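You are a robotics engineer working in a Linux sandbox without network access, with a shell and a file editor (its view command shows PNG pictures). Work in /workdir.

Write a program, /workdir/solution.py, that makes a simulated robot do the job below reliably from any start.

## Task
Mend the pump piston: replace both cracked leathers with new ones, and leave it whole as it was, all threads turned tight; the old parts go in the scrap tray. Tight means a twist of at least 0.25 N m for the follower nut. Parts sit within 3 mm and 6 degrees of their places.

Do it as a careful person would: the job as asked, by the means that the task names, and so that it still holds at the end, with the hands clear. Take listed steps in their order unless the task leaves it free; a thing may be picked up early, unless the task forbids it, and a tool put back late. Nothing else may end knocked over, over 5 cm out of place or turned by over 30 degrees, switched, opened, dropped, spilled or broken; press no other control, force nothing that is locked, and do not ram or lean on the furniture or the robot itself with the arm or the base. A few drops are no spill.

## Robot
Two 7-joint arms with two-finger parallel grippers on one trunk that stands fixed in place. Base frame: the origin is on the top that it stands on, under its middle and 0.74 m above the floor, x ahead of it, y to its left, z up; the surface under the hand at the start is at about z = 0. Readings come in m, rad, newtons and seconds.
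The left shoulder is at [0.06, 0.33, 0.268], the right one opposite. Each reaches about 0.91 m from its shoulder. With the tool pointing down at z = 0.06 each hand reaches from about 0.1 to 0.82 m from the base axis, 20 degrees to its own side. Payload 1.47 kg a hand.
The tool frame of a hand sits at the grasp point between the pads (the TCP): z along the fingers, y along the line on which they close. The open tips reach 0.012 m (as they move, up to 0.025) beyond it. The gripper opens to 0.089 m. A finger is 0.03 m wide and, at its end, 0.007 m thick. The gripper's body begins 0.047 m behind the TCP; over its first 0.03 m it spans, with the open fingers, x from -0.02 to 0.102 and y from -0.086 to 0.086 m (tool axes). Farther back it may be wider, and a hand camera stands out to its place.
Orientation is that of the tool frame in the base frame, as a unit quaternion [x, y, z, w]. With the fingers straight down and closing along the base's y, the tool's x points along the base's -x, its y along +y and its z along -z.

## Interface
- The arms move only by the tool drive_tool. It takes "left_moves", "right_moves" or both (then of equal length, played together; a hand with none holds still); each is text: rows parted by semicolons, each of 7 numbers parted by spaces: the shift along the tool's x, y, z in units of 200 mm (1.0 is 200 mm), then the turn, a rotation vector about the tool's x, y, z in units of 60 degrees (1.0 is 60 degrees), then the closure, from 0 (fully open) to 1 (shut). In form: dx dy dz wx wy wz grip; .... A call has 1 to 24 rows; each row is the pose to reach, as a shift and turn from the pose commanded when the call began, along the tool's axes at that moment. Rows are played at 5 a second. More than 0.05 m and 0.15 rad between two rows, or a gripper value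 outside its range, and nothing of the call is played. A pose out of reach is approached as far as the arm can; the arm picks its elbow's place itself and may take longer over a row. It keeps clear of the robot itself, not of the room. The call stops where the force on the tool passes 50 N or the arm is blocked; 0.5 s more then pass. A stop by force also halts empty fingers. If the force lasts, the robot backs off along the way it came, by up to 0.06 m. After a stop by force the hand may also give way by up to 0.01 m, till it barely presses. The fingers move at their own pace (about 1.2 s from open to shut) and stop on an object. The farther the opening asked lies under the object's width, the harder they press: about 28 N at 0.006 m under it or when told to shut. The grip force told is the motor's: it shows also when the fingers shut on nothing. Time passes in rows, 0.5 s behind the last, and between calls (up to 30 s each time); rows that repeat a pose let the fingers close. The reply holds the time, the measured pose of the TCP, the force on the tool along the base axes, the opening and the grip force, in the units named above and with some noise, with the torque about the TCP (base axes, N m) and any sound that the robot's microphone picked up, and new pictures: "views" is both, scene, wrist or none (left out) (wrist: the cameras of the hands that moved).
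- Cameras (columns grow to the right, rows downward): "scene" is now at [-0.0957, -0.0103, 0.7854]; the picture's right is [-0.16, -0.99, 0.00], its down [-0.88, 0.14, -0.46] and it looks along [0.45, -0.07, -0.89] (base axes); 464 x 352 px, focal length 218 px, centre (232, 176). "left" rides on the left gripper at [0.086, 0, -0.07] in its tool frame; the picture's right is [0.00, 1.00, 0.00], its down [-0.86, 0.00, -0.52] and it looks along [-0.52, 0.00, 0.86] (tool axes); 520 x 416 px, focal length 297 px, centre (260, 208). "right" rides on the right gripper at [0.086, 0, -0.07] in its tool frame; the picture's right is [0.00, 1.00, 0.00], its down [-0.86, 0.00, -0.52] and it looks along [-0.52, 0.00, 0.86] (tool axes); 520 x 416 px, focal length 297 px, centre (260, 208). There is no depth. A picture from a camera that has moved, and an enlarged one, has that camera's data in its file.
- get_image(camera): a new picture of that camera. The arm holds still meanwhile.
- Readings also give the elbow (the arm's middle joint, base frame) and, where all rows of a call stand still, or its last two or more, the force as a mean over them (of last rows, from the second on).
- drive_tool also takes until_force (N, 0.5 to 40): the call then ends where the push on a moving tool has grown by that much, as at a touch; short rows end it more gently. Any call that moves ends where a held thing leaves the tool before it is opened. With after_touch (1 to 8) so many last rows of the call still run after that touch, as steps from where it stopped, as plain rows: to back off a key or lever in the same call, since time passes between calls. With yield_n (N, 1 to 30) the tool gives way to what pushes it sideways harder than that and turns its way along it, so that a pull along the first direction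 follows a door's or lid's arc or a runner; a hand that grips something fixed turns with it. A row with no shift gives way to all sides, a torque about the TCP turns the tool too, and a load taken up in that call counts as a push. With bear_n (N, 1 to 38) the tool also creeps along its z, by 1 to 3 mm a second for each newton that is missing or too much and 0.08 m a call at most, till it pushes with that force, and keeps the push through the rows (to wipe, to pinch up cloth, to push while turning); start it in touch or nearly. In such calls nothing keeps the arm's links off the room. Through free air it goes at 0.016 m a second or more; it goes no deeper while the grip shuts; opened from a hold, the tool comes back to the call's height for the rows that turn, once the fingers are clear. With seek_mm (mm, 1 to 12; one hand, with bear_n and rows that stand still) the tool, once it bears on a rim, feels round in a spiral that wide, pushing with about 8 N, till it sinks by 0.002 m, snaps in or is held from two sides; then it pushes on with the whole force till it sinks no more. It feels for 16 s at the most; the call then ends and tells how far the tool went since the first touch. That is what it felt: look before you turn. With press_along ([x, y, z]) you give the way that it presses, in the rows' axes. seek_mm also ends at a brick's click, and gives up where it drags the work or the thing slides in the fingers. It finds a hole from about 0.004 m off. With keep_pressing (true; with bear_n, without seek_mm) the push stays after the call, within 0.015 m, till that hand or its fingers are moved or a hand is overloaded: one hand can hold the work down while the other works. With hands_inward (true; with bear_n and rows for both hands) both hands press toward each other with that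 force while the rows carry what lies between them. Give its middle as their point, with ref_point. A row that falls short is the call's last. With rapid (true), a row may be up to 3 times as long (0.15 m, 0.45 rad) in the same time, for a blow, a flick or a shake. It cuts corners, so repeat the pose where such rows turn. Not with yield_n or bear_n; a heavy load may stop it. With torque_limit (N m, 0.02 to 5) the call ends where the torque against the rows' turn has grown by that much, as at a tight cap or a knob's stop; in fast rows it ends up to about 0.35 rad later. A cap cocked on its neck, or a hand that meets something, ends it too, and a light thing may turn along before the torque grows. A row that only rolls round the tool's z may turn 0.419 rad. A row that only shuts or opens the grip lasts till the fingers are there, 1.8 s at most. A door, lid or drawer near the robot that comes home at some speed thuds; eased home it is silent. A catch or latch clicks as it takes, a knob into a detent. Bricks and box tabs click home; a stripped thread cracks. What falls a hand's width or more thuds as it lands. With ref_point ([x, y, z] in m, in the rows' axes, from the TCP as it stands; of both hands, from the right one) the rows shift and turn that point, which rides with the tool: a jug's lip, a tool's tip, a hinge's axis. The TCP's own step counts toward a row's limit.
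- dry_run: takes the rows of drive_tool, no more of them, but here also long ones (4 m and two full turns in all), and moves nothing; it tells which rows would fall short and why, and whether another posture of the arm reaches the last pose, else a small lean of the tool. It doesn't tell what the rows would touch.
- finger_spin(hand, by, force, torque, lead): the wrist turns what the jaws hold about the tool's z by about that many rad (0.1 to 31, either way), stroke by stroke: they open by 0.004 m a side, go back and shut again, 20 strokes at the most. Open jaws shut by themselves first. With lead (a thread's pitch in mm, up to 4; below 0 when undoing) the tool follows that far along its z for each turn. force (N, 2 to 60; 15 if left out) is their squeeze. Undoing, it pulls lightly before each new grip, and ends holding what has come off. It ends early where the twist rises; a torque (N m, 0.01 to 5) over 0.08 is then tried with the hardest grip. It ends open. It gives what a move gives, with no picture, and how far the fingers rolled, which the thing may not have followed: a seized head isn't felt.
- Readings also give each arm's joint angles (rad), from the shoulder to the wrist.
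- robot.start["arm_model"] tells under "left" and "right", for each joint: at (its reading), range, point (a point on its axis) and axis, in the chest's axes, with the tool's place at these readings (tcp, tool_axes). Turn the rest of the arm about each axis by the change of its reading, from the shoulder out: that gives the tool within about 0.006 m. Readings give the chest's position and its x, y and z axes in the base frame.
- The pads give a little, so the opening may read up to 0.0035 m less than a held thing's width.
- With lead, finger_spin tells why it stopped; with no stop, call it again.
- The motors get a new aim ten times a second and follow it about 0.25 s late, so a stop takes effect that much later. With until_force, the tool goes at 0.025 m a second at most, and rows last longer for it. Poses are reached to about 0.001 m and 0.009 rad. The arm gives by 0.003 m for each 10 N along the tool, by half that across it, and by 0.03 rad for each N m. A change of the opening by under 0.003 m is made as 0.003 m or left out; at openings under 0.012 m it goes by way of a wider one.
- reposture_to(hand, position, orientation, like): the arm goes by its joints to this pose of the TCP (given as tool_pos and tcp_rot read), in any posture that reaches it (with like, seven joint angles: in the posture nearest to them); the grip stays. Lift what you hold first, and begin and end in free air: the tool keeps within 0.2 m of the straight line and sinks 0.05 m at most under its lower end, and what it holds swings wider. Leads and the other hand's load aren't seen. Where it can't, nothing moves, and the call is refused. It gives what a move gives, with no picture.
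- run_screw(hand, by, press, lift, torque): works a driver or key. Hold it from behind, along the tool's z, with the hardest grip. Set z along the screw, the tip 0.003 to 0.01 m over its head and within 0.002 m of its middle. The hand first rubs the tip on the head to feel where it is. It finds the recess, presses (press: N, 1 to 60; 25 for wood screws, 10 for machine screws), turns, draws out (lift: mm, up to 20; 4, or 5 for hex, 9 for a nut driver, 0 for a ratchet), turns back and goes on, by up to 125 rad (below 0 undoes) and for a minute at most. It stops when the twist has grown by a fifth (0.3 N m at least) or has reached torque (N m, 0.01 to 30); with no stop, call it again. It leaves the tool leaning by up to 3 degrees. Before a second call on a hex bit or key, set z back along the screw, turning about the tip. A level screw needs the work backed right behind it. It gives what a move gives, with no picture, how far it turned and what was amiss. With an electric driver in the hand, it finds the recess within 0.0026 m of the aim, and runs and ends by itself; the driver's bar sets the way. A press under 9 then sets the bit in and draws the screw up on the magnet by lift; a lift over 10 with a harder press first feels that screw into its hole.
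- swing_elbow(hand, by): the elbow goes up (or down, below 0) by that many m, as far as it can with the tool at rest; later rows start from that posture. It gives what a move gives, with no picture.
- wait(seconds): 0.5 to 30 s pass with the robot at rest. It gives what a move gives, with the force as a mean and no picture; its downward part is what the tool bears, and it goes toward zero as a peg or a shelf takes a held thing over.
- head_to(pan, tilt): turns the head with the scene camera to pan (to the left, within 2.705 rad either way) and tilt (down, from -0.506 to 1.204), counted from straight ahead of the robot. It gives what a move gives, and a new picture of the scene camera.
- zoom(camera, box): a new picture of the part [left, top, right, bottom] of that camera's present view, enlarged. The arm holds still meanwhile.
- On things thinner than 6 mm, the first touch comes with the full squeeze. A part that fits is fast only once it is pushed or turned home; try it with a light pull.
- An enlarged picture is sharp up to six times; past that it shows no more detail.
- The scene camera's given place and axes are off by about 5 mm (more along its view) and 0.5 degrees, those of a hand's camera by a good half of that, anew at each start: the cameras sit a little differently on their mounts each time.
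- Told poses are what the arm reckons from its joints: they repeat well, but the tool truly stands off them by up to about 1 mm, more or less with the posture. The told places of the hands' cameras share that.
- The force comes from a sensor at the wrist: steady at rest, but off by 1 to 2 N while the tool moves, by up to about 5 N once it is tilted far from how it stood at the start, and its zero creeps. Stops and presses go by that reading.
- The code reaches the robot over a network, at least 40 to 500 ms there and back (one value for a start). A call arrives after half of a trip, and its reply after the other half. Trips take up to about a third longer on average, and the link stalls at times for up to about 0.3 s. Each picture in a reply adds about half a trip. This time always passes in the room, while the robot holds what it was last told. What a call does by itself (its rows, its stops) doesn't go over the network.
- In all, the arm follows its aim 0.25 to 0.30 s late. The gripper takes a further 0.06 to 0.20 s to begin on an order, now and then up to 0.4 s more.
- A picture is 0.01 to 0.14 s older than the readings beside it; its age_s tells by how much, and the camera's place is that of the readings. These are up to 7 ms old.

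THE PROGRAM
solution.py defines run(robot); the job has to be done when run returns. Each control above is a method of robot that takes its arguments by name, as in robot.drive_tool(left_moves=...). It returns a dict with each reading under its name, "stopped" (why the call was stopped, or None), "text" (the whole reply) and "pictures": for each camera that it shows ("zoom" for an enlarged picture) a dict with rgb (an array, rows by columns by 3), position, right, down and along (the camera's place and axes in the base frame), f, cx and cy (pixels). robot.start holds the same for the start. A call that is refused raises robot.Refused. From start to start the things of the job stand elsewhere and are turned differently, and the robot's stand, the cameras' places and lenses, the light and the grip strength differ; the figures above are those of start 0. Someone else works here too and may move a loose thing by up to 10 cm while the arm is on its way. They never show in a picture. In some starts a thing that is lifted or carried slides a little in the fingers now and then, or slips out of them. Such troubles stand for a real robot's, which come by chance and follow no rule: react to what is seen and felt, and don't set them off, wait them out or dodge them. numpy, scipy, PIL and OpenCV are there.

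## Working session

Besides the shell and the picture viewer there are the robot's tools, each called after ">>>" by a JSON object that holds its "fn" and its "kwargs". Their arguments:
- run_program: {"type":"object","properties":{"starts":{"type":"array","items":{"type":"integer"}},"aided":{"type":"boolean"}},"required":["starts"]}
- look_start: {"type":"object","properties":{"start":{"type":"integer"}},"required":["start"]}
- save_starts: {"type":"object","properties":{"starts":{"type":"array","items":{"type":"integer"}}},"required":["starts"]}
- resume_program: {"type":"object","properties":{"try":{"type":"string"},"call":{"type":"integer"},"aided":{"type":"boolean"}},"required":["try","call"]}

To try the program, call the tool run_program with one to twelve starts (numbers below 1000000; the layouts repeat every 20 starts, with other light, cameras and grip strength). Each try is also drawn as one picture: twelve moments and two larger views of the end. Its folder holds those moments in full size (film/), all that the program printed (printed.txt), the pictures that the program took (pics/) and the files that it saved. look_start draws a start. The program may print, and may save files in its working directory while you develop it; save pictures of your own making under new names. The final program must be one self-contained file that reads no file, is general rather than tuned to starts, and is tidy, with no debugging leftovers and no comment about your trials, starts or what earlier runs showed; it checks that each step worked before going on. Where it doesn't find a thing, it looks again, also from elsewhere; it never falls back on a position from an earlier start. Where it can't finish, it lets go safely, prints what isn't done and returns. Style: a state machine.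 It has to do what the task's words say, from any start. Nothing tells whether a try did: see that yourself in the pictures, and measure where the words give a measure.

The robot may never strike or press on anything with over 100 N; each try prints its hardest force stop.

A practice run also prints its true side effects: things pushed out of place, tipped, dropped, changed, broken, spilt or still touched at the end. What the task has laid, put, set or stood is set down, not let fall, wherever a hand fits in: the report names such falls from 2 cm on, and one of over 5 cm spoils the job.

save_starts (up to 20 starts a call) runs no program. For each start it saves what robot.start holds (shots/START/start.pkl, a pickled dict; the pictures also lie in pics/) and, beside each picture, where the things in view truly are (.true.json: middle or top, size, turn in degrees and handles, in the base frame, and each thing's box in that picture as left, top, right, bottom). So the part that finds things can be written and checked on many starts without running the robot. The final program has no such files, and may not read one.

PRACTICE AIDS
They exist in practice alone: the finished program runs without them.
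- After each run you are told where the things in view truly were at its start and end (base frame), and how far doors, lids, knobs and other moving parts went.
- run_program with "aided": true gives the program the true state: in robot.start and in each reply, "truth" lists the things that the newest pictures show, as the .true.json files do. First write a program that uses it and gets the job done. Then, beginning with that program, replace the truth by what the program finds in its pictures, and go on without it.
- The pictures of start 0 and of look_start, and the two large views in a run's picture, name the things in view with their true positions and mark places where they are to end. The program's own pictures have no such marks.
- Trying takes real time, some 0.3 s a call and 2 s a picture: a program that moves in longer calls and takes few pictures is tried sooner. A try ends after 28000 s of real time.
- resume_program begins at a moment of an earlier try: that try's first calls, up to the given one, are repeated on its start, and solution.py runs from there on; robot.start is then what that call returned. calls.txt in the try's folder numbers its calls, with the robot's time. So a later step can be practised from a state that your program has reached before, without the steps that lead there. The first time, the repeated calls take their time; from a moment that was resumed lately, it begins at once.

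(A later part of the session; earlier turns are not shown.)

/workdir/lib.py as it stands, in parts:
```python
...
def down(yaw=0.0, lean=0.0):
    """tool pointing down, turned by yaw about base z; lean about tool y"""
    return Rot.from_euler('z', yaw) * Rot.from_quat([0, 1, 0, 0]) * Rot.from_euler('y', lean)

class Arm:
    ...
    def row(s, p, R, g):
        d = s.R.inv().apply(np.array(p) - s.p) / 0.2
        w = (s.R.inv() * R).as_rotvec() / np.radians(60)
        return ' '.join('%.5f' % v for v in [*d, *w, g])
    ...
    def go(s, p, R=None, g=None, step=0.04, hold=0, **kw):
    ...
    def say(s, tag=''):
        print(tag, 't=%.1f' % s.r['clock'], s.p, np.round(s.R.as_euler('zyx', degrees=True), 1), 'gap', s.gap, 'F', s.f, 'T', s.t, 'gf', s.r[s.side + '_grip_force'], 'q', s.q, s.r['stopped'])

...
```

```bash
cd /workdir; cat runs/011*/printed.txt | sed 's/the force on the tool changed by as much as was asked; the commanded pose now lies.*/UF/'| cut -c1-330
```

```text
A [0, 0] [-0.7 -0.3]
   end dxy [-0.3  0.2] bottom 0.0996 [-1.798e+02  1.000e-01  1.798e+02] [-0.4 -0.9  3. ] [-0.09  0.09 -0.02] [0.28, -0.11, 0.114] 0 t 277.8 1]
B [0, 0] [-0.1  0.3]
   end dxy [0.  0.7] bottom 0.0994 [-179.8    0.3  179.9] [-1.7 -2.   4.9] [-0.03  0.1  -0.03] [0.28, -0.109, 0.114] 0 t 294.0 1]
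C [0, 0] [0.2 0.1]
   end dxy [1. 0.] bottom 0.0997 [-1.799e+02  1.000e-01  1.800e+02] [-1.8 -1.4  5.7] [-0.11  0.06  0.03] [0.281, -0.11, 0.114] 0 t 310.0 1]
D [0, 0] [ 0.3 -0.4]
   end dxy [ 0.3 -0.7] bottom 0.0982 [-180.    -0.5 -179.8] [ 0.  -0.2 -1.9] [ 0.04  0.   -0.01] [0.281, -0.11, 0.114] 0 t 334.9 1] | the right tool went since the first touch: [0.0001, -0.001, -0.0014] | stopped in row 4 (right hand): it sank and bears again, or is held from two sides; the commanded pose is now the measured 
A [0.0012, 0] [ 1.1 -0.4]
   end dxy [ 0.5 -0.2] bottom 0.0998 [ 1.8e+02 -1.0e-01 -1.8e+02] [-6.  -1.5  6.3] [-0.03  0.15 -0.01] [0.281, -0.11, 0.114] 0 t 350.7 1]
B [0.0012, 0] [ 0.8 -0.4]
   end dxy [ 0.  -0.1] bottom 0.1387 [-180.    -0.2 -179.9] [ 0.2  0.1 -2.5] [0.09 0.02 0.01] [0.283, -0.11, 0.152] 14 t 363.6 1] | stopped in row 9 (right hand): UF
   rescue dxy [-2.  -0.1] bottom 0.0995 [179.4   1.  179.9] [ 0.1 -0.4 -2. ] [ 0.05  0.03 -0.01] [0.28, -0.11, 0.114] 0 t 375.3 1] | the right tool went since the first touch: [-0.0019, -0.0003, -0.0387] | stopped in row 4 (right hand): it sank and bears again, or is held from two sides; the commanded pose is now the measure
C [0.0012, 0] [ 0.6 -0.2]
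   end dxy [0.5 0.4] bottom 0.0997 [180.    0.  179.9] [-1.9 -2.1  5.6] [-0.17  0.12 -0.02] [0.281, -0.11, 0.114] 0 t 390.9 1]
D [0.0012, 0] [ 0.8 -0.8]
   end dxy [-1.1 -0.3] bottom 0.1002 [-179.9    0.8 -179.8] [ 1.1 -0.8 -1.7] [0.08 0.   0.  ] [0.279, -0.11, 0.114] 0 t 411.9 1] | the right tool went since the first touch: [-0.0018, -0.0003, -0.0006] | stopped in row 4 (right hand): it sank and bears again, or is held from two sides; the commanded pose is now the measure
A [0, 0.0012] [-0.3  1.1]
   end dxy [0.5 0.9] bottom 0.1001 [-179.5    0.3  180. ] [-0.1 -4.8  4.9] [-0.02  0.12 -0.02] [0.28, -0.109, 0.114] 0 t 427.6 1]
B [0, 0.0012] [0.4 0.5]
   end dxy [0.1 0.7] bottom 0.1002 [-1.797e+02 -1.000e-01 -1.800e+02] [-2.1 -4.1  7.4] [-0.12  0.11 -0.04] [0.28, -0.109, 0.114] 0 t 443.6 1]
C [0, 0.0012] [-0.1  1.8]
   end dxy [0.4 0.9] bottom 0.1197 [ 1.800e+02 -1.000e-01  1.798e+02] [ 2.8 -5.1  0.1] [0.   0.04 0.01] [0.28, -0.109, 0.133] 1 t 459.6 1]
D [0, 0.0012] [-0.5  0.3]
   end dxy [ 1.3 -0.8] bottom 0.0972 [ 1.779e+02  1.000e-01 -1.799e+02] [ 1.2  2.  -2. ] [ 0.1   0.05 -0.01] [0.28, -0.111, 0.114] 0 t 489.8 1] | the right tool went since the first touch: [0.0012, -0.0012, -0.0025] | stopped in row 4 (right hand): it sank and bears again, or is held from two sides; the commanded pose is now the
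A [-0.002, 0] [-1.7 -0.2]
   end dxy [-0.4  0.5] bottom 0.0999 [-179.7    0.   180. ] [ 3.6 -1.7  6.3] [-0.11  0.04 -0.01] [0.279, -0.11, 0.114] 0 t 505.5 1]
B [-0.002, 0] [-2.1  0.4]
   end dxy [0.6 0.5] bottom 0.1000 [-179.7    0.2 -179.8] [-0.9 -2.4  6.4] [ 0.03  0.13 -0.01] [0.281, -0.109, 0.114] 0 t 521.9 1]
C [-0.002, 0] [-1.6  0.1]
   end dxy [-1.1  0.7] bottom 0.0999 [-1.797e+02  1.000e-01 -1.798e+02] [ 0.2 -2.   2.3] [-0.08  0.14 -0.02] [0.28, -0.109, 0.114] 0 t 538.5 1]
D [-0.002, 0] [-1.4 -0.2]
   end dxy [2.1 0.1] bottom 0.0983 [ 178.1    0.3 -179.9] [2.  0.1 4.3] [ 0.07  0.04 -0.01] [0.28, -0.11, 0.114] 0 t 571.5 1] | the right tool went since the first touch: [0.0023, 0.0, -0.0026]
A [0, -0.002] [ 0.2 -1.4]
   end dxy [ 0.1 -0.5] bottom 0.1000 [-179.8    0.  -179.8] [-0.9  2.   4.4] [-0.03  0.06 -0.02] [0.28, -0.111, 0.114] 0 t 587.8 1]
B [0, -0.002] [ 0.3 -2.5]
   end dxy [0.1 0. ] bottom 0.1001 [ 179.7   -0.  -179.9] [-1.3 -1.5  4.4] [-0.16  0.05 -0.06] [0.28, -0.11, 0.114] 0 t 604.3 1]
C [0, -0.002] [ 0.  -1.5]
   end dxy [ 0.1 -0.6] bottom 0.1208 [-180.     0.  -179.9] [ 1.3  4.  -0.7] [ 0.05  0.04 -0.01] [0.28, -0.111, 0.134] 1 t 620.4 1]
D [0, -0.002] [ 0.5 -2.1]
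   end dxy [-0.1 -0.1] bottom 0.0993 [1.793e+02 1.000e-01 1.797e+02] [-3.8  3.4  7.4] [-0.07  0.09 -0.04] [0.28, -0.111, 0.114] 0 t 656.6 1] | the right tool went since the first touch: [0.0001, 0.0002, -0.0013]
```

```bash
cd /workdir; python3 - <<'E'
import json
P=[]
for s in range(20):
    t=json.load(open(f'shots/{s}/pics/000_scene.true.json'))['things']
    P+=[tuple(x['centre'][:2]) for x in t if x['name']=='new leather']
print(P)
E
cat > e1.py <<'E'
def run(robot):
    L = Arm(robot, 'left'); R = Arm(robot, 'right')
    home = {'left': [0.3, 0.45, 0.35], 'right': [0.3, -0.45, 0.35]}
    L.go(home['left']); R.go(home['right'])
    pts = [(0.143, 0.022), (0.11, -0.002), (0.107, 0.134), (0.104, 0.02), (0.072, 0.189), (0.107, 0.033), (0.167, -0.073), (0.171, 0.143), (0.228, 0.216), (0.289, 0.272), (0.436, 0.227), (0.377, -0.017), (0.24, -0.31), (0.24, -0.35), (0.29, -0.46), (0.19, -0.16), (0.16, 0.02), (0.13, -0.15)]
    for p in pts:
        for A in (L, R):
            out = []
            for yaw in range(45, -271, -45):
                y = np.radians(yaw)
                rows = [A.row([(A.p[0] + p[0]) / 2 + 0.05, (A.p[1] + p[1]) / 2, 0.25], down(y / 3), 0)]
                rows.append(A.row([p[0] + 0.03, p[1], 0.22], down(2 * y / 3), 0))
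                rows.append(A.row([*p, 0.22], down(y), 0))
                rows.append(A.row([*p, 0.026], down(y), 0))
                t = robot.dry_run(**{A.side + '_moves': ';'.join(rows)})['text']
                out.append((yaw, t))
            print(p, A.side, ' '.join('%d:%s' % (y, 'ok' if 'would fall short' not in t or 'no row' in t or 'none' in t else '--') for y, t in out))
            for y, t in out: print('      ', y, t)
E
cat lib.py e1.py > solution.py
```

```text
[(0.211, 0.091), (0.143, 0.022), (0.317, 0.162), (0.336, -0.004), (0.21, 0.155), (0.334, 0.134), (0.191, 0.091), (0.277, 0.014), (0.221, 0.025), (0.228, 0.216), (0.196, 0.059), (0.329, 0.059), (0.265, 0.078), (0.436, 0.227), (0.327, 0.094), (0.167, -0.073), (0.322, -0.042), (0.338, 0.138), (0.317, 0.104), (0.218, 0.19), (0.289, 0.272), (0.342, 0.006), (0.317, 0.088), (0.171, 0.143), (0.341, -0.115), (0.186, 0.091), (0.194, 0.067), (0.323, 0.074), (0.11, -0.002), (0.266, 0.233), (0.207, 0.112), (0.107, 0.134), (0.104, 0.02), (0.348, 0.127), (0.072, 0.189), (0.27, 0.202), (0.107, 0.033), (0.312, 0.0), (0.377, -0.017), (0.365, 0.218)]
```

>>> {"fn": "run_program", "kwargs": {"starts": [2], "aided": true}}

```text
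start 2: the program ran to its end; ended at 108 s after 290 calls; force stops 0; side effects: none; picture: runs/012_start2/film.png
truly, at the start (base frame, m): new leather middle [0.21, 0.155, 0.008], turned -79.0 degrees; new leather middle [0.334, 0.134, 0.008], turned 43.0 degrees; follower nut middle [0.28, -0.11, 0.143], turned -90.0 degrees; cracked leather middle [0.28, -0.11, 0.096], turned -90.0 degrees; cracked leather middle [0.28, -0.11, 0.127], turned -90.0 degrees; scrap tray top [0.29, -0.36, 0.004], turned -93.0 degrees; leaflet middle [0.523, 0.014, 0.133], turned -87.0 degrees; scrap tray middle [0.29, -0.36, 0.014], turned -93.0 degrees
truly, at the end (base frame, m): new leather middle [0.21, 0.155, 0.008], turned -79.0 degrees; new leather middle [0.334, 0.134, 0.008], turned 43.0 degrees; follower nut middle [0.28, -0.11, 0.143], turned -90.0 degrees; cracked leather middle [0.28, -0.11, 0.096], turned -90.0 degrees; cracked leather middle [0.28, -0.11, 0.127], turned -90.0 degrees; scrap tray top [0.29, -0.36, 0.004], turned -93.0 degrees; narrow hoop middle [0.285, 0.525, 0.007], turned -90.0 degrees; scrap tray middle [0.29, -0.36, 0.014], turned -93.0 degrees; pail handle middle [0.44, 0.525, 0.027], turned -90.0 degrees; plain stave middle [0.278, 0.68, 0.069], turned -90.0 degrees; plain stave middle [0.33, 0.68, 0.069], turned -90.0 degrees; plain stave middle [0.382, 0.68, 0.069], turned -90.0 degrees; eared stave middle [0.434, 0.68, 0.1], turned -90.0 degrees
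ture of the arm reaches the last pose)
       -180 every row is in reach
       -225 left hand would fall short: row 2, 3 (row 2: joint 1, 2, 7 at its end (1 is at the shoulder); short by 0.065 m and 0.367 rad; another posture of the arm reaches the last pose)
       -270 every row is in reach
(0.16, 0.02) right 45:ok 0:ok -45:ok -90:ok -135:ok -180:ok -225:-- -270:ok
       45 every row is in reach
       0 every row is in reach
       -45 every row is in reach
       -90 every row is in reach
       -135 every row is in reach
       -180 every row is in reach
       -225 right hand would fall short: row 3, 4 (row 3: joint 1, 7 at its end (1 is at the shoulder); short by 0.001 m and 0.14 rad; another posture of the arm reaches the last pose)
       -270 every row is in reach
(0.13, -0.15) left 45:ok 0:ok -45:ok -90:-- -135:-- -180:-- -225:-- -270:ok
       45 every row is in reach
       0 every row is in reach
       -45 every row is in reach
       -90 left hand would fall short: row 3 (row 3: joint 7 at its end (1 is at the shoulder); short by 0.014 m and 0.262 rad; another posture of the arm reaches the last pose)
       -135 left hand would fall short: row 2, 3, 4 (row 2: joint 1, 7 at its end (1 is at the shoulder); short by 0.019 m and 0.052 rad; another posture of the arm reaches the last pose)
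       -180 left hand would fall short: row 2, 3, 4 (row 2: joint 1, 7 at its end (1 is at the shoulder); short by 0.047 m and 0.157 rad; another posture of the arm reaches the last pose)
       -225 left hand would fall short: row 2, 3, 4 (row 2: joint 1, 7 at its end (1 is at the shoulder); short by 0.124 m and 0.506 rad; another posture of the arm reaches the last pose)
       -270 every row is in reach
(0.13, -0.15) right 45:ok 0:ok -45:ok -90:ok -135:-- -180:-- -225:-- -270:ok
       45 every row is in reach
       0 every row is in reach
       -45 every row is in reach
       -90 every row is in reach
       -135 right hand would fall short: row 4 (row 4: the arm would meet the robot's body; short by 0.017 m and 0.0 rad; another posture of the arm reaches the last pose)
       -180 right hand would fall short: row 4 (row 4: the arm would meet the robot's body; short by 0.017 m and 0.0 rad; another posture of the arm reaches the last pose)
       -225 right hand would fall short: row 4 (row 4: joint 2, 7 at its end (1 is at the shoulder); short by 0.143 m and 0.0 rad; another posture of the arm reaches the last pose)
       -270 every row is in reach
```

```bash
cd /workdir; grep '^(' runs/012*/printed.txt; grep -A8 '^(0.072' runs/012*/printed.txt | cut -c1-330
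```

```text
(0.143, 0.022) left 45:ok 0:ok -45:ok -90:ok -135:-- -180:ok -225:-- -270:ok
(0.143, 0.022) right 45:ok 0:ok -45:ok -90:ok -135:ok -180:ok -225:-- -270:ok
(0.11, -0.002) left 45:ok 0:-- -45:ok -90:-- -135:-- -180:ok -225:-- -270:--
(0.11, -0.002) right 45:ok 0:-- -45:ok -90:-- -135:ok -180:ok -225:-- -270:--
(0.107, 0.134) left 45:ok 0:ok -45:ok -90:ok -135:-- -180:ok -225:-- -270:ok
(0.107, 0.134) right 45:ok 0:ok -45:ok -90:ok -135:ok -180:ok -225:-- -270:ok
(0.104, 0.02) left 45:ok 0:-- -45:ok -90:-- -135:-- -180:ok -225:-- -270:--
(0.104, 0.02) right 45:ok 0:-- -45:ok -90:-- -135:ok -180:ok -225:-- -270:--
(0.072, 0.189) left 45:-- 0:-- -45:-- -90:-- -135:-- -180:-- -225:-- -270:--
(0.072, 0.189) right 45:-- 0:-- -45:-- -90:-- -135:-- -180:-- -225:-- -270:--
(0.107, 0.033) left 45:ok 0:-- -45:ok -90:ok -135:-- -180:ok -225:-- -270:ok
(0.107, 0.033) right 45:ok 0:-- -45:ok -90:-- -135:ok -180:ok -225:-- -270:--
(0.167, -0.073) left 45:ok 0:ok -45:ok -90:ok -135:-- -180:-- -225:-- -270:ok
(0.167, -0.073) right 45:ok 0:ok -45:ok -90:ok -135:ok -180:ok -225:-- -270:ok
(0.171, 0.143) left 45:ok 0:ok -45:ok -90:ok -135:-- -180:ok -225:-- -270:ok
(0.171, 0.143) right 45:ok 0:ok -45:ok -90:ok -135:ok -180:ok -225:-- -270:ok
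(0.228, 0.216) left 45:ok 0:ok -45:ok -90:-- -135:-- -180:-- -225:-- -270:--
(0.228, 0.216) right 45:ok 0:ok -45:ok -90:ok -135:ok -180:ok -225:-- -270:ok
(0.289, 0.272) left 45:ok 0:ok -45:ok -90:-- -135:-- -180:-- -225:-- -270:--
(0.289, 0.272) right 45:ok 0:ok -45:ok -90:ok -135:ok -180:ok -225:-- -270:ok
(0.436, 0.227) left 45:ok 0:ok -45:ok -90:-- -135:-- -180:-- -225:-- -270:--
(0.436, 0.227) right 45:ok 0:ok -45:ok -90:ok -135:ok -180:ok -225:-- -270:--
(0.377, -0.017) left 45:ok 0:ok -45:ok -90:ok -135:-- -180:-- -225:-- -270:ok
(0.377, -0.017) right 45:ok 0:ok -45:ok -90:ok -135:ok -180:ok -225:-- -270:ok
(0.24, -0.31) left 45:ok 0:-- -45:ok -90:ok -135:-- -180:-- -225:-- -270:--
(0.24, -0.31) right 45:ok 0:-- -45:ok -90:ok -135:ok -180:ok -225:-- -270:--
(0.24, -0.35) left 45:-- 0:-- -45:-- -90:-- -135:-- -180:-- -225:-- -270:--
(0.24, -0.35) right 45:-- 0:-- -45:ok -90:ok -135:ok -180:ok -225:-- -270:--
(0.29, -0.46) left 45:-- 0:-- -45:-- -90:-- -135:-- -180:-- -225:-- -270:--
(0.29, -0.46) right 45:-- 0:ok -45:ok -90:ok -135:ok -180:ok -225:-- -270:--
(0.19, -0.16) left 45:ok 0:ok -45:ok -90:ok -135:-- -180:-- -225:-- -270:ok
(0.19, -0.16) right 45:ok 0:ok -45:ok -90:ok -135:ok -180:ok -225:-- -270:ok
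(0.16, 0.02) left 45:ok 0:ok -45:ok -90:ok -135:-- -180:ok -225:-- -270:ok
(0.16, 0.02) right 45:ok 0:ok -45:ok -90:ok -135:ok -180:ok -225:-- -270:ok
(0.13, -0.15) left 45:ok 0:ok -45:ok -90:-- -135:-- -180:-- -225:-- -270:ok
(0.13, -0.15) right 45:ok 0:ok -45:ok -90:ok -135:-- -180:-- -225:-- -270:ok
(0.072, 0.189) left 45:-- 0:-- -45:-- -90:-- -135:-- -180:-- -225:-- -270:--
       45 left hand would fall short: row 2, 3, 4 (row 2: the arm would meet the robot's body; short by 0.101 m and 0.14 rad; another posture of the arm reaches the last pose)
       0 left hand would fall short: row 2, 3, 4 (row 2: the arm would meet the robot's body; short by 0.053 m and 0.0 rad; no clear posture reaches the last pose from here; it does with the tool turned by [0.192, 0.192, 0.0] rad about the base axes)
       -45 left hand would fall short: row 2, 3, 4 (row 2: the arm would meet the robot's body; short by 0.157 m and 0.209 rad; no clear posture reaches the last pose from here; it does with the tool turned by [0.192, 0.192, 0.0] rad about the base axes)
       -90 left hand would fall short: row 2, 3, 4 (row 2: the arm would meet the robot's body; short by 0.141 m and 0.384 rad; no clear posture reaches the last pose from here; it does with the tool turned by [0.367, 0.367, 0.0] rad about the base axes)
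       -135 left hand would fall short: row 2, 3, 4 (row 2: the arm would meet the robot's body; short by 0.103 m and 0.436 rad; another posture of the arm reaches the last pose)
       -180 left hand would fall short: row 3, 4 (row 3: the arm would meet the robot's body; short by 0.029 m and 5.027 rad; no clear posture reaches the last pose from here; it does with the tool turned by [0.262, 0.0, 0.0] rad about the base axes)
       -225 left hand would fall short: row 2, 3, 4 (row 2: the arm would meet the robot's body; short by 0.134 m and 0.925 rad; another posture of the arm reaches the last pose)
       -270 left hand would fall short: row 2, 3, 4 (row 2: the arm would meet the robot's body; short by 0.147 m and 3.63 rad; another posture of the arm reaches the last pose)
(0.072, 0.189) right 45:-- 0:-- -45:-- -90:-- -135:-- -180:-- -225:-- -270:--
       45 right hand would fall short: row 2, 3, 4 (row 2: the arm would meet the other arm; short by 0.017 m and 0.017 rad; another posture of the arm reaches the last pose)
       0 right hand would fall short: row 3, 4 (row 3: the arm would meet the other arm; short by 0.02 m and 0.0 rad; no clear posture reaches the last pose from here; it does with the tool turned by [0.192, 0.192, 0.0] rad about the base axes)
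       -45 right hand would fall short: row 2, 3, 4 (row 2: the arm would meet the other arm; short by 0.017 m and 0.017 rad; no clear posture reaches the last pose from here; it does with the tool turned by [0.192, 0.192, 0.0] rad about the base axes)
       -90 right hand would fall short: row 2, 3, 4 (row 2: the arm would meet the other arm; short by 0.028 m and 0.035 rad; no clear posture reaches the last pose from here; it does with the tool turned by [0.367, 0.367, 0.0] rad about the base axes)
       -135 right hand would fall short: row 2, 3, 4 (row 2: the arm would meet the other arm; short by 0.011 m and 0.017 rad; another posture of the arm reaches the last pose)
       -180 right hand would fall short: row 2, 3, 4 (row 2: the arm would meet the other arm; short by 0.005 m and 0.017 rad; no clear posture reaches the last pose from here; it does with the tool turned by [0.262, 0.0, 0.0] rad about the base axes)
       -225 right hand would fall short: row 2, 3, 4 (row 2: the arm would meet the other arm; short by 0.016 m and 0.052 rad; another posture of the arm reaches the last pose)
       -270 right hand would fall short: row 3, 4 (row 3: the arm would meet the other arm; short by 0.029 m and 4.59 rad; another posture of the arm reaches the last pose)
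```

```bash
cd /workdir; cat > vt.py <<'E'
import json, numpy as np, cv2
from PIL import Image
def load(path):
    path = path.replace('.png', '').replace('.json', '')
    d = json.load(open(path + '.json'))
    c = {k: (np.array(v, float) if isinstance(v, list) else v) for k, v in d.items()}
    c['rgb'] = np.array(Image.open(path + '.png').convert('RGB'))
    return c
def proj(c, P):
    d = np.asarray(P) - c['position']
    z = d @ c['along']
    return np.stack([c['cx'] + c['f'] * (d @ c['right']) / z, c['cy'] + c['f'] * (d @ c['down']) / z], -1)
def rect(c, P, half, res):
    g = np.arange(-half, half + res / 2, res)
    X, Y = np.meshgrid(g, g, indexing='ij')
    uv = proj(c, np.stack([P[0] + X, P[1] + Y, np.full_like(X, P[2])], -1)).astype(np.float32) - 0.5
    return cv2.remap(c['rgb'], uv[..., 0], uv[..., 1], cv2.INTER_CUBIC)
E
cat runs/008_start2/pics/030_zoom.json; python3 - <<'E'
import sys; sys.path.insert(0,'/workdir')
from vt import *
items=[('008_start2/pics/030_zoom',[0.37,-0.22,0.016]),('008_start2/pics/080_zoom',[0.359,-0.03,0.027]),('008_start2/pics/109_zoom',[0.28,-0.11,0.147]),('004_start2/pics/013_zoom',[0.21,0.155,0.016]),('008_start2/pics/056_zoom',[0.29,-0.326,0.020]),('008_start2/pics/060_zoom',[0.28,-0.11,0.131])]
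out=[]
for f,P in items:
    im=rect(load('/workdir/runs/'+f),P,0.032,0.0001)
    im=np.clip((im/255.)**0.7*255,0,255).astype(np.uint8)
    for k in range(0,641,50):
        im[:12,(k+20)%641]=255; im[(k+20)%641,:12]=255
    out.append(im)
Image.fromarray(np.vstack([np.hstack(out[:3]),np.hstack(out[3:])])).save('/workdir/pics/m.png')
E
```

```text
{"position": [0.2822, -0.2207, 0.1698], "right": [-0.0048, 1.0, 0.002], "down": [0.8558, 0.003, 0.5173], "along": [0.5173, 0.0043, -0.8558], "f": 1089.2, "cx": 260.0, "cy": 257.4, "age_s": 0.043}
```

View /workdir/pics/m.png

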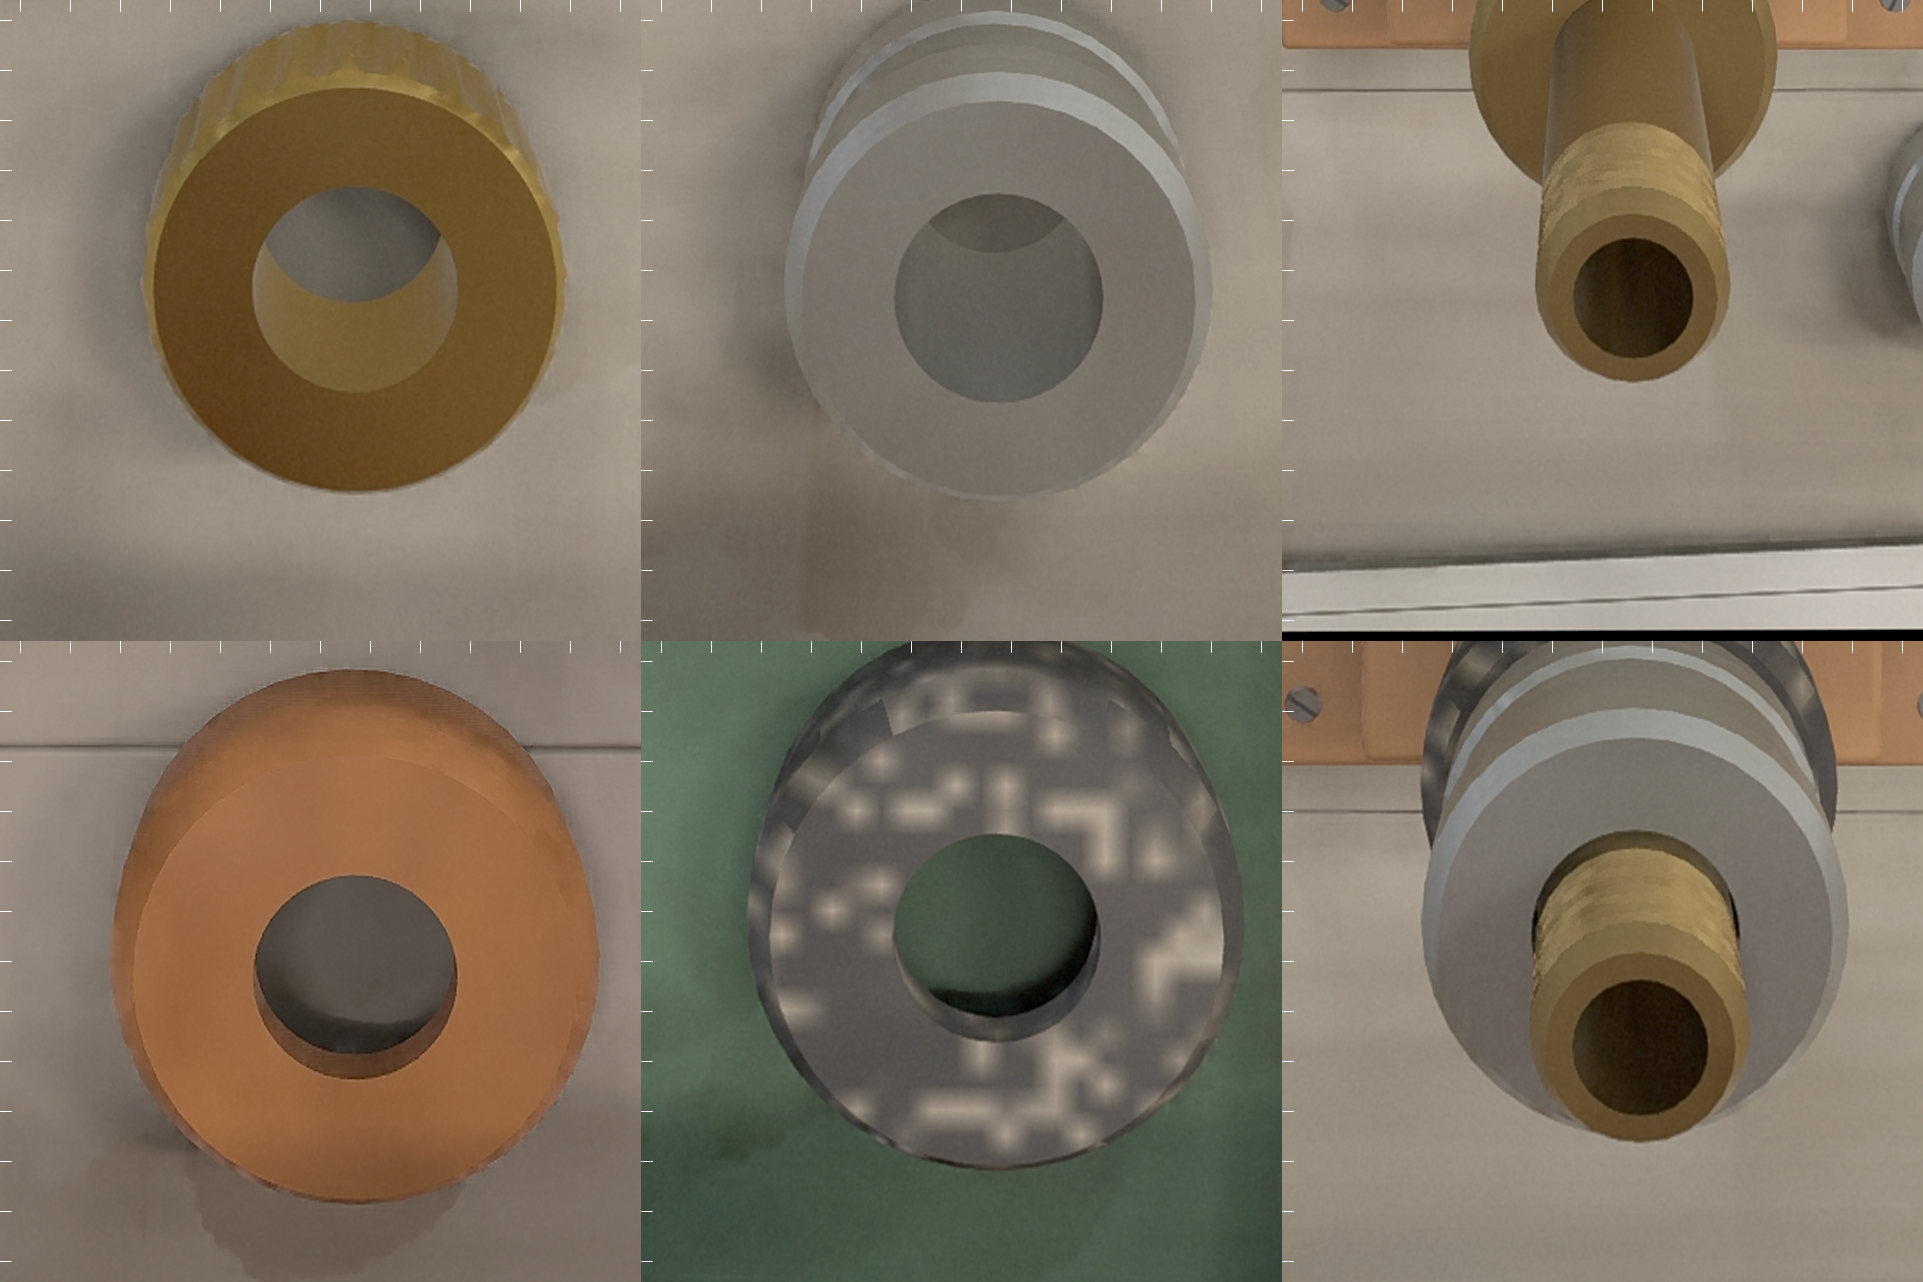

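>>> {"fn": "save_starts", "kwargs": {"starts": [20,21,22,23,24,25,26,27,28,29,30,31,32,33,34,35,36,37,38,39]}}

```text
shots/20: start.pkl, pics/000_scene.true.json, pics/000_right.true.json, pics/000_left.true.json
shots/21: start.pkl, pics/000_scene.true.json, pics/000_right.true.json, pics/000_left.true.json
shots/22: start.pkl, pics/000_scene.true.json, pics/000_right.true.json, pics/000_left.true.json
shots/23: start.pkl, pics/000_scene.true.json, pics/000_right.true.json, pics/000_left.true.json
shots/24: start.pkl, pics/000_scene.true.json, pics/000_right.true.json, pics/000_left.true.json
shots/25: start.pkl, pics/000_scene.true.json, pics/000_right.true.json, pics/000_left.true.json
shots/26: start.pkl, pics/000_scene.true.json, pics/000_right.true.json, pics/000_left.true.json
shots/27: start.pkl, pics/000_scene.true.json, pics/000_right.true.json, pics/000_left.true.json
shots/28: start.pkl, pics/000_scene.true.json, pics/000_right.true.json, pics/000_left.true.json
shots/29: start.pkl, pics/000_scene.true.json, pics/000_right.true.json, pics/000_left.true.json
shots/30: start.pkl, pics/000_scene.true.json, pics/000_right.true.json, pics/000_left.true.json
shots/31: start.pkl, pics/000_scene.true.json, pics/000_right.true.json, pics/000_left.true.json
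shots/32: start.pkl, pics/000_scene.true.json, pics/000_right.true.json, pics/000_left.true.json
shots/33: start.pkl, pics/000_scene.true.json, pics/000_right.true.json, pics/000_left.true.json
shots/34: start.pkl, pics/000_scene.true.json, pics/000_right.true.json, pics/000_left.true.json
shots/35: start.pkl, pics/000_scene.true.json, pics/000_right.true.json, pics/000_left.true.json
shots/36: start.pkl, pics/000_scene.true.json, pics/000_right.true.json, pics/000_left.true.json
shots/37: start.pkl, pics/000_scene.true.json, pics/000_right.true.json, pics/000_left.true.json
shots/38: start.pkl, pics/000_scene.true.json, pics/000_right.true.json, pics/000_left.true.json
shots/39: start.pkl, pics/000_scene.true.json, pics/000_right.true.json, pics/000_left.true.json
```

```bash
cd /workdir; cat > e1.py <<'E'
def run(robot):
    L = Arm(robot, 'left'); R = Arm(robot, 'right')
    L.say('start'); print(L.r['left_elbow']); R.say('start'); print(R.r['right_elbow'])
    for A, s in ((L, 1), (R, -1)):
        A.go([A.p[0] - 0.03, A.p[1], 0.48]); A.say(); print(A.r[A.side + '_elbow'])
        A.go([0.24, s * 0.30, 0.56]); A.say(); print(A.r[A.side + '_elbow'])
    robot.head_to(pan=0, tilt=1.1)
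    for pan, tilt in ((0, 0.2), (1.2, 0.4), (-1.2, 0.4), (0, -0.5), (2.6, 0.4)):
        r = robot.head_to(pan=pan, tilt=tilt); print(r['pictures']['scene']['position'])
    r = robot.head_to(pan=0, tilt=1.1)
E
cat lib.py e1.py > solution.py
```

```text
(no output)
```

>>> {"fn": "run_program", "kwargs": {"starts": [0,6,17,18], "aided": true}}

```text
start 0: the program ran to its end; ended at 23 s after 11 calls; force stops 0; side effects: none; picture: runs/014_start0/film.png
truly, at the start (base frame, m): spacer ring middle [0.276, -0.092, 0.117], turned -45.0 degrees; new leather middle [0.211, 0.091, 0.008], turned -125.0 degrees; new leather middle [0.143, 0.022, 0.008], turned 151.0 degrees; follower nut middle [0.276, -0.092, 0.143], turned -45.0 degrees; cracked leather middle [0.276, -0.092, 0.096], turned -45.0 degrees; cracked leather middle [0.276, -0.092, 0.127], turned -45.0 degrees; scrap tray top [0.46, -0.262, 0.004], turned -48.0 degrees; leaflet middle [0.501, 0.016, 0.133], turned -47.0 degrees; scrap tray middle [0.46, -0.262, 0.014], turned -48.0 degrees
truly, at the end (base frame, m): new leather middle [0.211, 0.091, 0.008], turned -125.0 degrees; new leather middle [0.143, 0.022, 0.008], turned 151.0 degrees; follower nut middle [0.276, -0.092, 0.143], turned -45.0 degrees; cracked leather middle [0.276, -0.092, 0.096], turned -45.0 degrees; cracked leather middle [0.276, -0.092, 0.127], turned -45.0 degrees; scrap tray top [0.46, -0.262, 0.004], turned -48.0 degrees
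start t=0.0 [0.389  0.0462 0.3074] [ 180.    0. -180.] gap 0.0889 F [0. 0. 0.] T [0. 0. 0.] gf 0.1 q [ 0.614 -0.154  0.091  1.979  0.014  1.316 -2.442] None
[0.0631, 0.3219, 0.5661]
start t=0.0 [ 0.3734 -0.2735  0.3668] [ 180.    0. -180.] gap 0.0889 F [0. 0. 0.] T [0. 0. 0.] gf 0.0 q [ 1.442 -0.887 -0.73   2.087 -0.553  1.763 -2.33 ] None
[0.0691, -0.5353, 0.4841]
 t=1.6 [0.3588 0.0468 0.48  ] [-1.800e+02  1.000e-01  1.799e+02] gap 0.0889 F [ 0.  -0.2 -0.3] T [0.03 0.   0.  ] gf 0.0 q [ 0.625 -0.098  0.12   1.412  0.012  1.826 -2.395] None
[0.0751, 0.311, 0.5649]
 t=4.1 [0.2399 0.2993 0.561 ] [-1.800e+02  1.000e-01  1.799e+02] gap 0.0889 F [-0.2 -0.3  0.1] T [ 0.05 -0.04  0.  ] gf 0.0 q [ 0.565 -0.613 -0.147  1.52  -0.105  2.225 -2.759] None
[-0.0421, 0.4041, 0.5379]
 t=5.3 [ 0.3429 -0.2735  0.4798] [ 1.800e+02  1.000e-01 -1.799e+02] gap 0.0889 F [0.6 0.3 0.4] T [-0.03  0.09  0.  ] gf 0.1 q [ 1.466 -0.752 -0.6    1.726 -0.447  2.03  -2.347] None
[0.0719, -0.501, 0.511]
 t=7.0 [ 0.2399 -0.2999  0.5606] [ 1.800e+02  1.000e-01 -1.799e+02] gap 0.0889 F [ 0.4 -0.1  0.4] T [ 0.01  0.07 -0.01] gf 0.0 q [ 1.37  -0.744 -0.353  1.489 -0.33   2.335 -2.271] None
[0.0449, -0.4918, 0.5168]
[-6.340e-02 -1.000e-04  8.629e-01]
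[-0.1252  0.0893  0.8437]
[-0.1253 -0.0895  0.8437]
[-8.970e-02 -2.000e-04  9.236e-01]
[-0.2422  0.0493  0.8435]

start 6: the program ran to its end; ended at 22 s after 11 calls; force stops 0; side effects: none; picture: runs/014_start6/film.png
truly, at the start (base frame, m): spacer ring middle [0.332, 0.149, 0.117], turned -135.0 degrees; new leather middle [0.265, 0.078, 0.008], turned -149.0 degrees; new leather middle [0.436, 0.227, 0.008], turned 92.0 degrees; follower nut middle [0.332, 0.149, 0.143], turned -135.0 degrees; cracked leather middle [0.332, 0.149, 0.096], turned -135.0 degrees; cracked leather middle [0.332, 0.149, 0.127], turned -135.0 degrees; scrap tray top [0.163, -0.035, 0.004], turned -138.0 degrees; leaflet middle [0.583, 0.033, 0.133], turned -129.0 degrees
truly, at the end (base frame, m): spacer ring middle [0.332, 0.149, 0.117], turned -135.0 degrees; new leather middle [0.265, 0.078, 0.008], turned -149.0 degrees; new leather middle [0.436, 0.227, 0.008], turned 92.0 degrees; follower nut middle [0.332, 0.149, 0.143], turned -135.0 degrees; cracked leather middle [0.332, 0.149, 0.096], turned -135.0 degrees; cracked leather middle [0.332, 0.149, 0.127], turned -135.0 degrees; scrap tray top [0.163, -0.035, 0.004], turned -138.0 degrees
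start t=0.0 [0.3433 0.3108 0.4106] [ 1.800e+02  1.000e-01 -1.799e+02] gap 0.0888 F [0. 0. 0.] T [0. 0. 0.] gf 0.1 q [ 1.194 -0.848 -0.581  2.019 -0.445  1.854 -2.489] None
[0.0162, 0.5179, 0.4949]
start t=0.0 [4.627e-01 4.000e-04 3.540e-01] [179.9   0.  180. ] gap 0.0888 F [0. 0. 0.] T [0. 0. 0.] gf 0.0 q [ 0.515  0.159  0.194  1.491 -0.03   1.496 -2.435] None
[0.1399, -0.2731, 0.5492]
 t=1.0 [0.3129 0.3103 0.48  ] [ 180.     0.2 -180. ] gap 0.0888 F [0.1 0.1 0. ] T [-0.01  0.02  0.  ] gf 0.1 q [ 1.185 -0.784 -0.483  1.799 -0.379  2.033 -2.489] None
[0.017, 0.5, 0.5079]
 t=2.3 [0.2403 0.2998 0.5597] [ 179.9    0.3 -179.9] gap 0.0888 F [ 0.  -0.2 -0.1] T [0.03 0.01 0.  ] gf 0.1 q [ 1.152 -0.7   -0.312  1.508 -0.272  2.286 -2.414] None
[0.0131, 0.4742, 0.524]
 t=3.8 [0.433  0.     0.4793] [ 1.800e+02  1.000e-01 -1.799e+02] gap 0.0888 F [-0.2  0.3 -0.5] T [-0.05 -0.03  0.  ] gf 0.0 q [ 0.559  0.26   0.229  0.974 -0.061  1.911 -2.382] None
[0.1589, -0.254, 0.5379]
 t=6.7 [ 0.2396 -0.3006  0.5609] [ 1.799e+02  1.000e-01 -1.799e+02] gap 0.0888 F [ 0.3  0.5 -0.1] T [-0.07  0.04  0.01] gf 0.1 q [ 0.414 -0.602 -0.094  1.52  -0.065  2.218 -2.847] None
[-0.0511, -0.3838, 0.5389]
[-0.0634 -0.      0.8628]
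[-0.1253  0.0894  0.8435]
[-0.1253 -0.0894  0.8435]
[-0.0898 -0.      0.9237]
[-0.2422  0.0494  0.8435]

start 17: the program ran to its end; ended at 24 s after 11 calls; force stops 0; side effects: none; picture: runs/014_start17/film.png
truly, at the start (base frame, m): new leather middle [0.072, 0.189, 0.008], turned 151.0 degrees; new leather middle [0.27, 0.202, 0.008], turned 142.0 degrees; follower nut middle [0.18, 0.09, 0.143], turned -90.0 degrees; cracked leather middle [0.18, 0.09, 0.096], turned -90.0 degrees; cracked leather middle [0.18, 0.09, 0.127], turned -90.0 degrees; scrap tray top [0.19, -0.16, 0.004], turned -93.0 degrees; leaflet middle [0.506, -0.041, 0.133], turned -85.0 degrees
truly, at the end (base frame, m): spacer ring middle [0.18, 0.09, 0.117], turned -90.0 degrees; new leather middle [0.072, 0.189, 0.008], turned 151.0 degrees; new leather middle [0.27, 0.202, 0.008], turned 142.0 degrees; follower nut middle [0.18, 0.09, 0.143], turned -90.0 degrees; cracked leather middle [0.18, 0.09, 0.096], turned -90.0 degrees; cracked leather middle [0.18, 0.09, 0.127], turned -90.0 degrees; scrap tray top [0.19, -0.16, 0.004], turned -93.0 degrees
start t=0.0 [0.367  0.4218 0.3891] [180.    0.  179.9] gap 0.0888 F [0. 0. 0.] T [0. 0. 0.] gf 0.1 q [-0.974 -0.588  0.454  2.04   0.248  1.639  2.571] None
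[0.0102, 0.2149, 0.5382]
start t=0.0 [0.3889 0.0469 0.3606] [ 180.    0. -180.] gap 0.0888 F [0. 0. 0.] T [0. 0. 0.] gf 0.0 q [ 0.75   0.084  0.11   1.56  -0.009  1.497 -2.281] None
[0.1118, -0.273, 0.556]
 t=1.3 [0.3368 0.4216 0.4805] [ 1.799e+02  1.000e-01 -1.800e+02] gap 0.0888 F [ 0.5 -0.1 -0.1] T [0.01 0.08 0.01] gf 0.1 q [-0.983 -0.545  0.379  1.745  0.206  1.901  2.557] None
[0.0152, 0.228, 0.5441]
 t=3.0 [0.2397 0.3006 0.5597] [ 1.799e+02  1.000e-01 -1.800e+02] gap 0.0888 F [ 0.6  0.2 -0.2] T [-0.02  0.09  0.  ] gf 0.2 q [-0.925 -0.721  0.333  1.503  0.297  2.307  2.676] None
[-0.0198, 0.1948, 0.5209]
 t=4.6 [0.3583 0.0465 0.4796] [ 180.    0. -180.] gap 0.0888 F [ 0.1 -0.1 -0.3] T [0.02 0.01 0.01] gf 0.1 q [ 0.777  0.175  0.152  1.087 -0.028  1.881 -2.222] None
[0.1271, -0.253, 0.5481]
 t=7.3 [ 0.2398 -0.3     0.5606] [ 180.     0.  -179.8] gap 0.0888 F [-0.1  0.1  0. ] T [-0.03  0.    0.01] gf 0.0 q [ 0.637 -0.621 -0.173  1.52  -0.124  2.229 -2.721] None
[-0.0379, -0.4139, 0.5362]
[-6.330e-02 -1.000e-04  8.627e-01]
[-0.1251  0.0894  0.8437]
[-0.1254 -0.0894  0.8437]
[-8.980e-02  1.000e-04  9.237e-01]
[-0.2422  0.0494  0.8437]

start 18: the program ran to its end; ended at 25 s after 11 calls; force stops 0; side effects: none; picture: runs/014_start18/film.png
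truly, at the start (base frame, m): new leather middle [0.107, 0.033, 0.008], turned -26.0 degrees; new leather middle [0.312, 0.0, 0.008], turned -159.0 degrees; follower nut middle [0.28, -0.21, 0.143], turned -90.0 degrees; cracked leather middle [0.28, -0.21, 0.096], turned -90.0 degrees; cracked leather middle [0.28, -0.21, 0.127], turned -90.0 degrees; scrap tray top [0.29, -0.46, 0.004], turned -93.0 degrees; leaflet middle [0.472, -0.266, 0.133], turned -89.0 degrees; scrap tray middle [0.29, -0.46, 0.014], turned -93.0 degrees
truly, at the end (base frame, m): new leather middle [0.107, 0.033, 0.008], turned -26.0 degrees; new leather middle [0.312, 0.0, 0.008], turned -159.0 degrees; follower nut middle [0.28, -0.21, 0.143], turned -90.0 degrees; cracked leather middle [0.28, -0.21, 0.096], turned -90.0 degrees; cracked leather middle [0.28, -0.21, 0.127], turned -90.0 degrees; scrap tray top [0.29, -0.46, 0.004], turned -93.0 degrees
start t=0.0 [ 0.456  -0.0791  0.3651] [ 180.    0. -180.] gap 0.0888 F [0. 0. 0.] T [0. 0. 0.] gf 0.0 q [ 0.716  0.367  0.12   1.173 -0.044  1.606 -2.314] None
[0.1719, 0.224, 0.523]
start t=0.0 [ 0.357  -0.5031  0.3832] [179.9   0.  180. ] gap 0.0888 F [0. 0. 0.] T [0. 0. 0.] gf 0.1 q [-1.035 -0.475  0.368  2.011  0.166  1.578  2.436] None
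[0.03, -0.2421, 0.551]
 t=1.4 [ 0.4301 -0.0787  0.463 ] [180.    0.  179.9] gap 0.0888 F [ 0.5 -0.1  0. ] T [0.02 0.08 0.  ] gf 0.2 q [ 0.803  0.667  0.131  0.361 -0.094  2.115 -2.285] None
[0.209, 0.1651, 0.466]
 t=5.4 [0.2404 0.2995 0.5598] [ 180.    0. -180.] gap 0.0888 F [ 0.1 -0.2  0. ] T [0.03 0.01 0.  ] gf 0.0 q [ 0.606 -0.616 -0.161  1.524 -0.117  2.225 -2.738] None
[-0.0401, 0.4089, 0.537]
 t=6.7 [ 0.3263 -0.503   0.4796] [-1.800e+02  1.000e-01  1.799e+02] gap 0.0888 F [-0.4 -0.1 -0.2] T [ 0.02 -0.05  0.  ] gf 0.0 q [-1.045 -0.433  0.302  1.695  0.131  1.859  2.41 ] None
[0.035, -0.2551, 0.555]
 t=8.6 [ 0.24   -0.2999  0.5608] [-1.800e+02  1.000e-01  1.798e+02] gap 0.0888 F [-0.2 -0.3  0. ] T [ 0.06 -0.04  0.  ] gf 0.1 q [-0.974 -0.73   0.344  1.492  0.309  2.32   2.644] None
[-0.0142, -0.1889, 0.52]
[-0.0633 -0.      0.8628]
[-0.1252  0.0894  0.8436]
[-0.1253 -0.0894  0.8436]
[-8.970e-02 -1.000e-04  9.237e-01]
[-0.2422  0.0494  0.8437]
```

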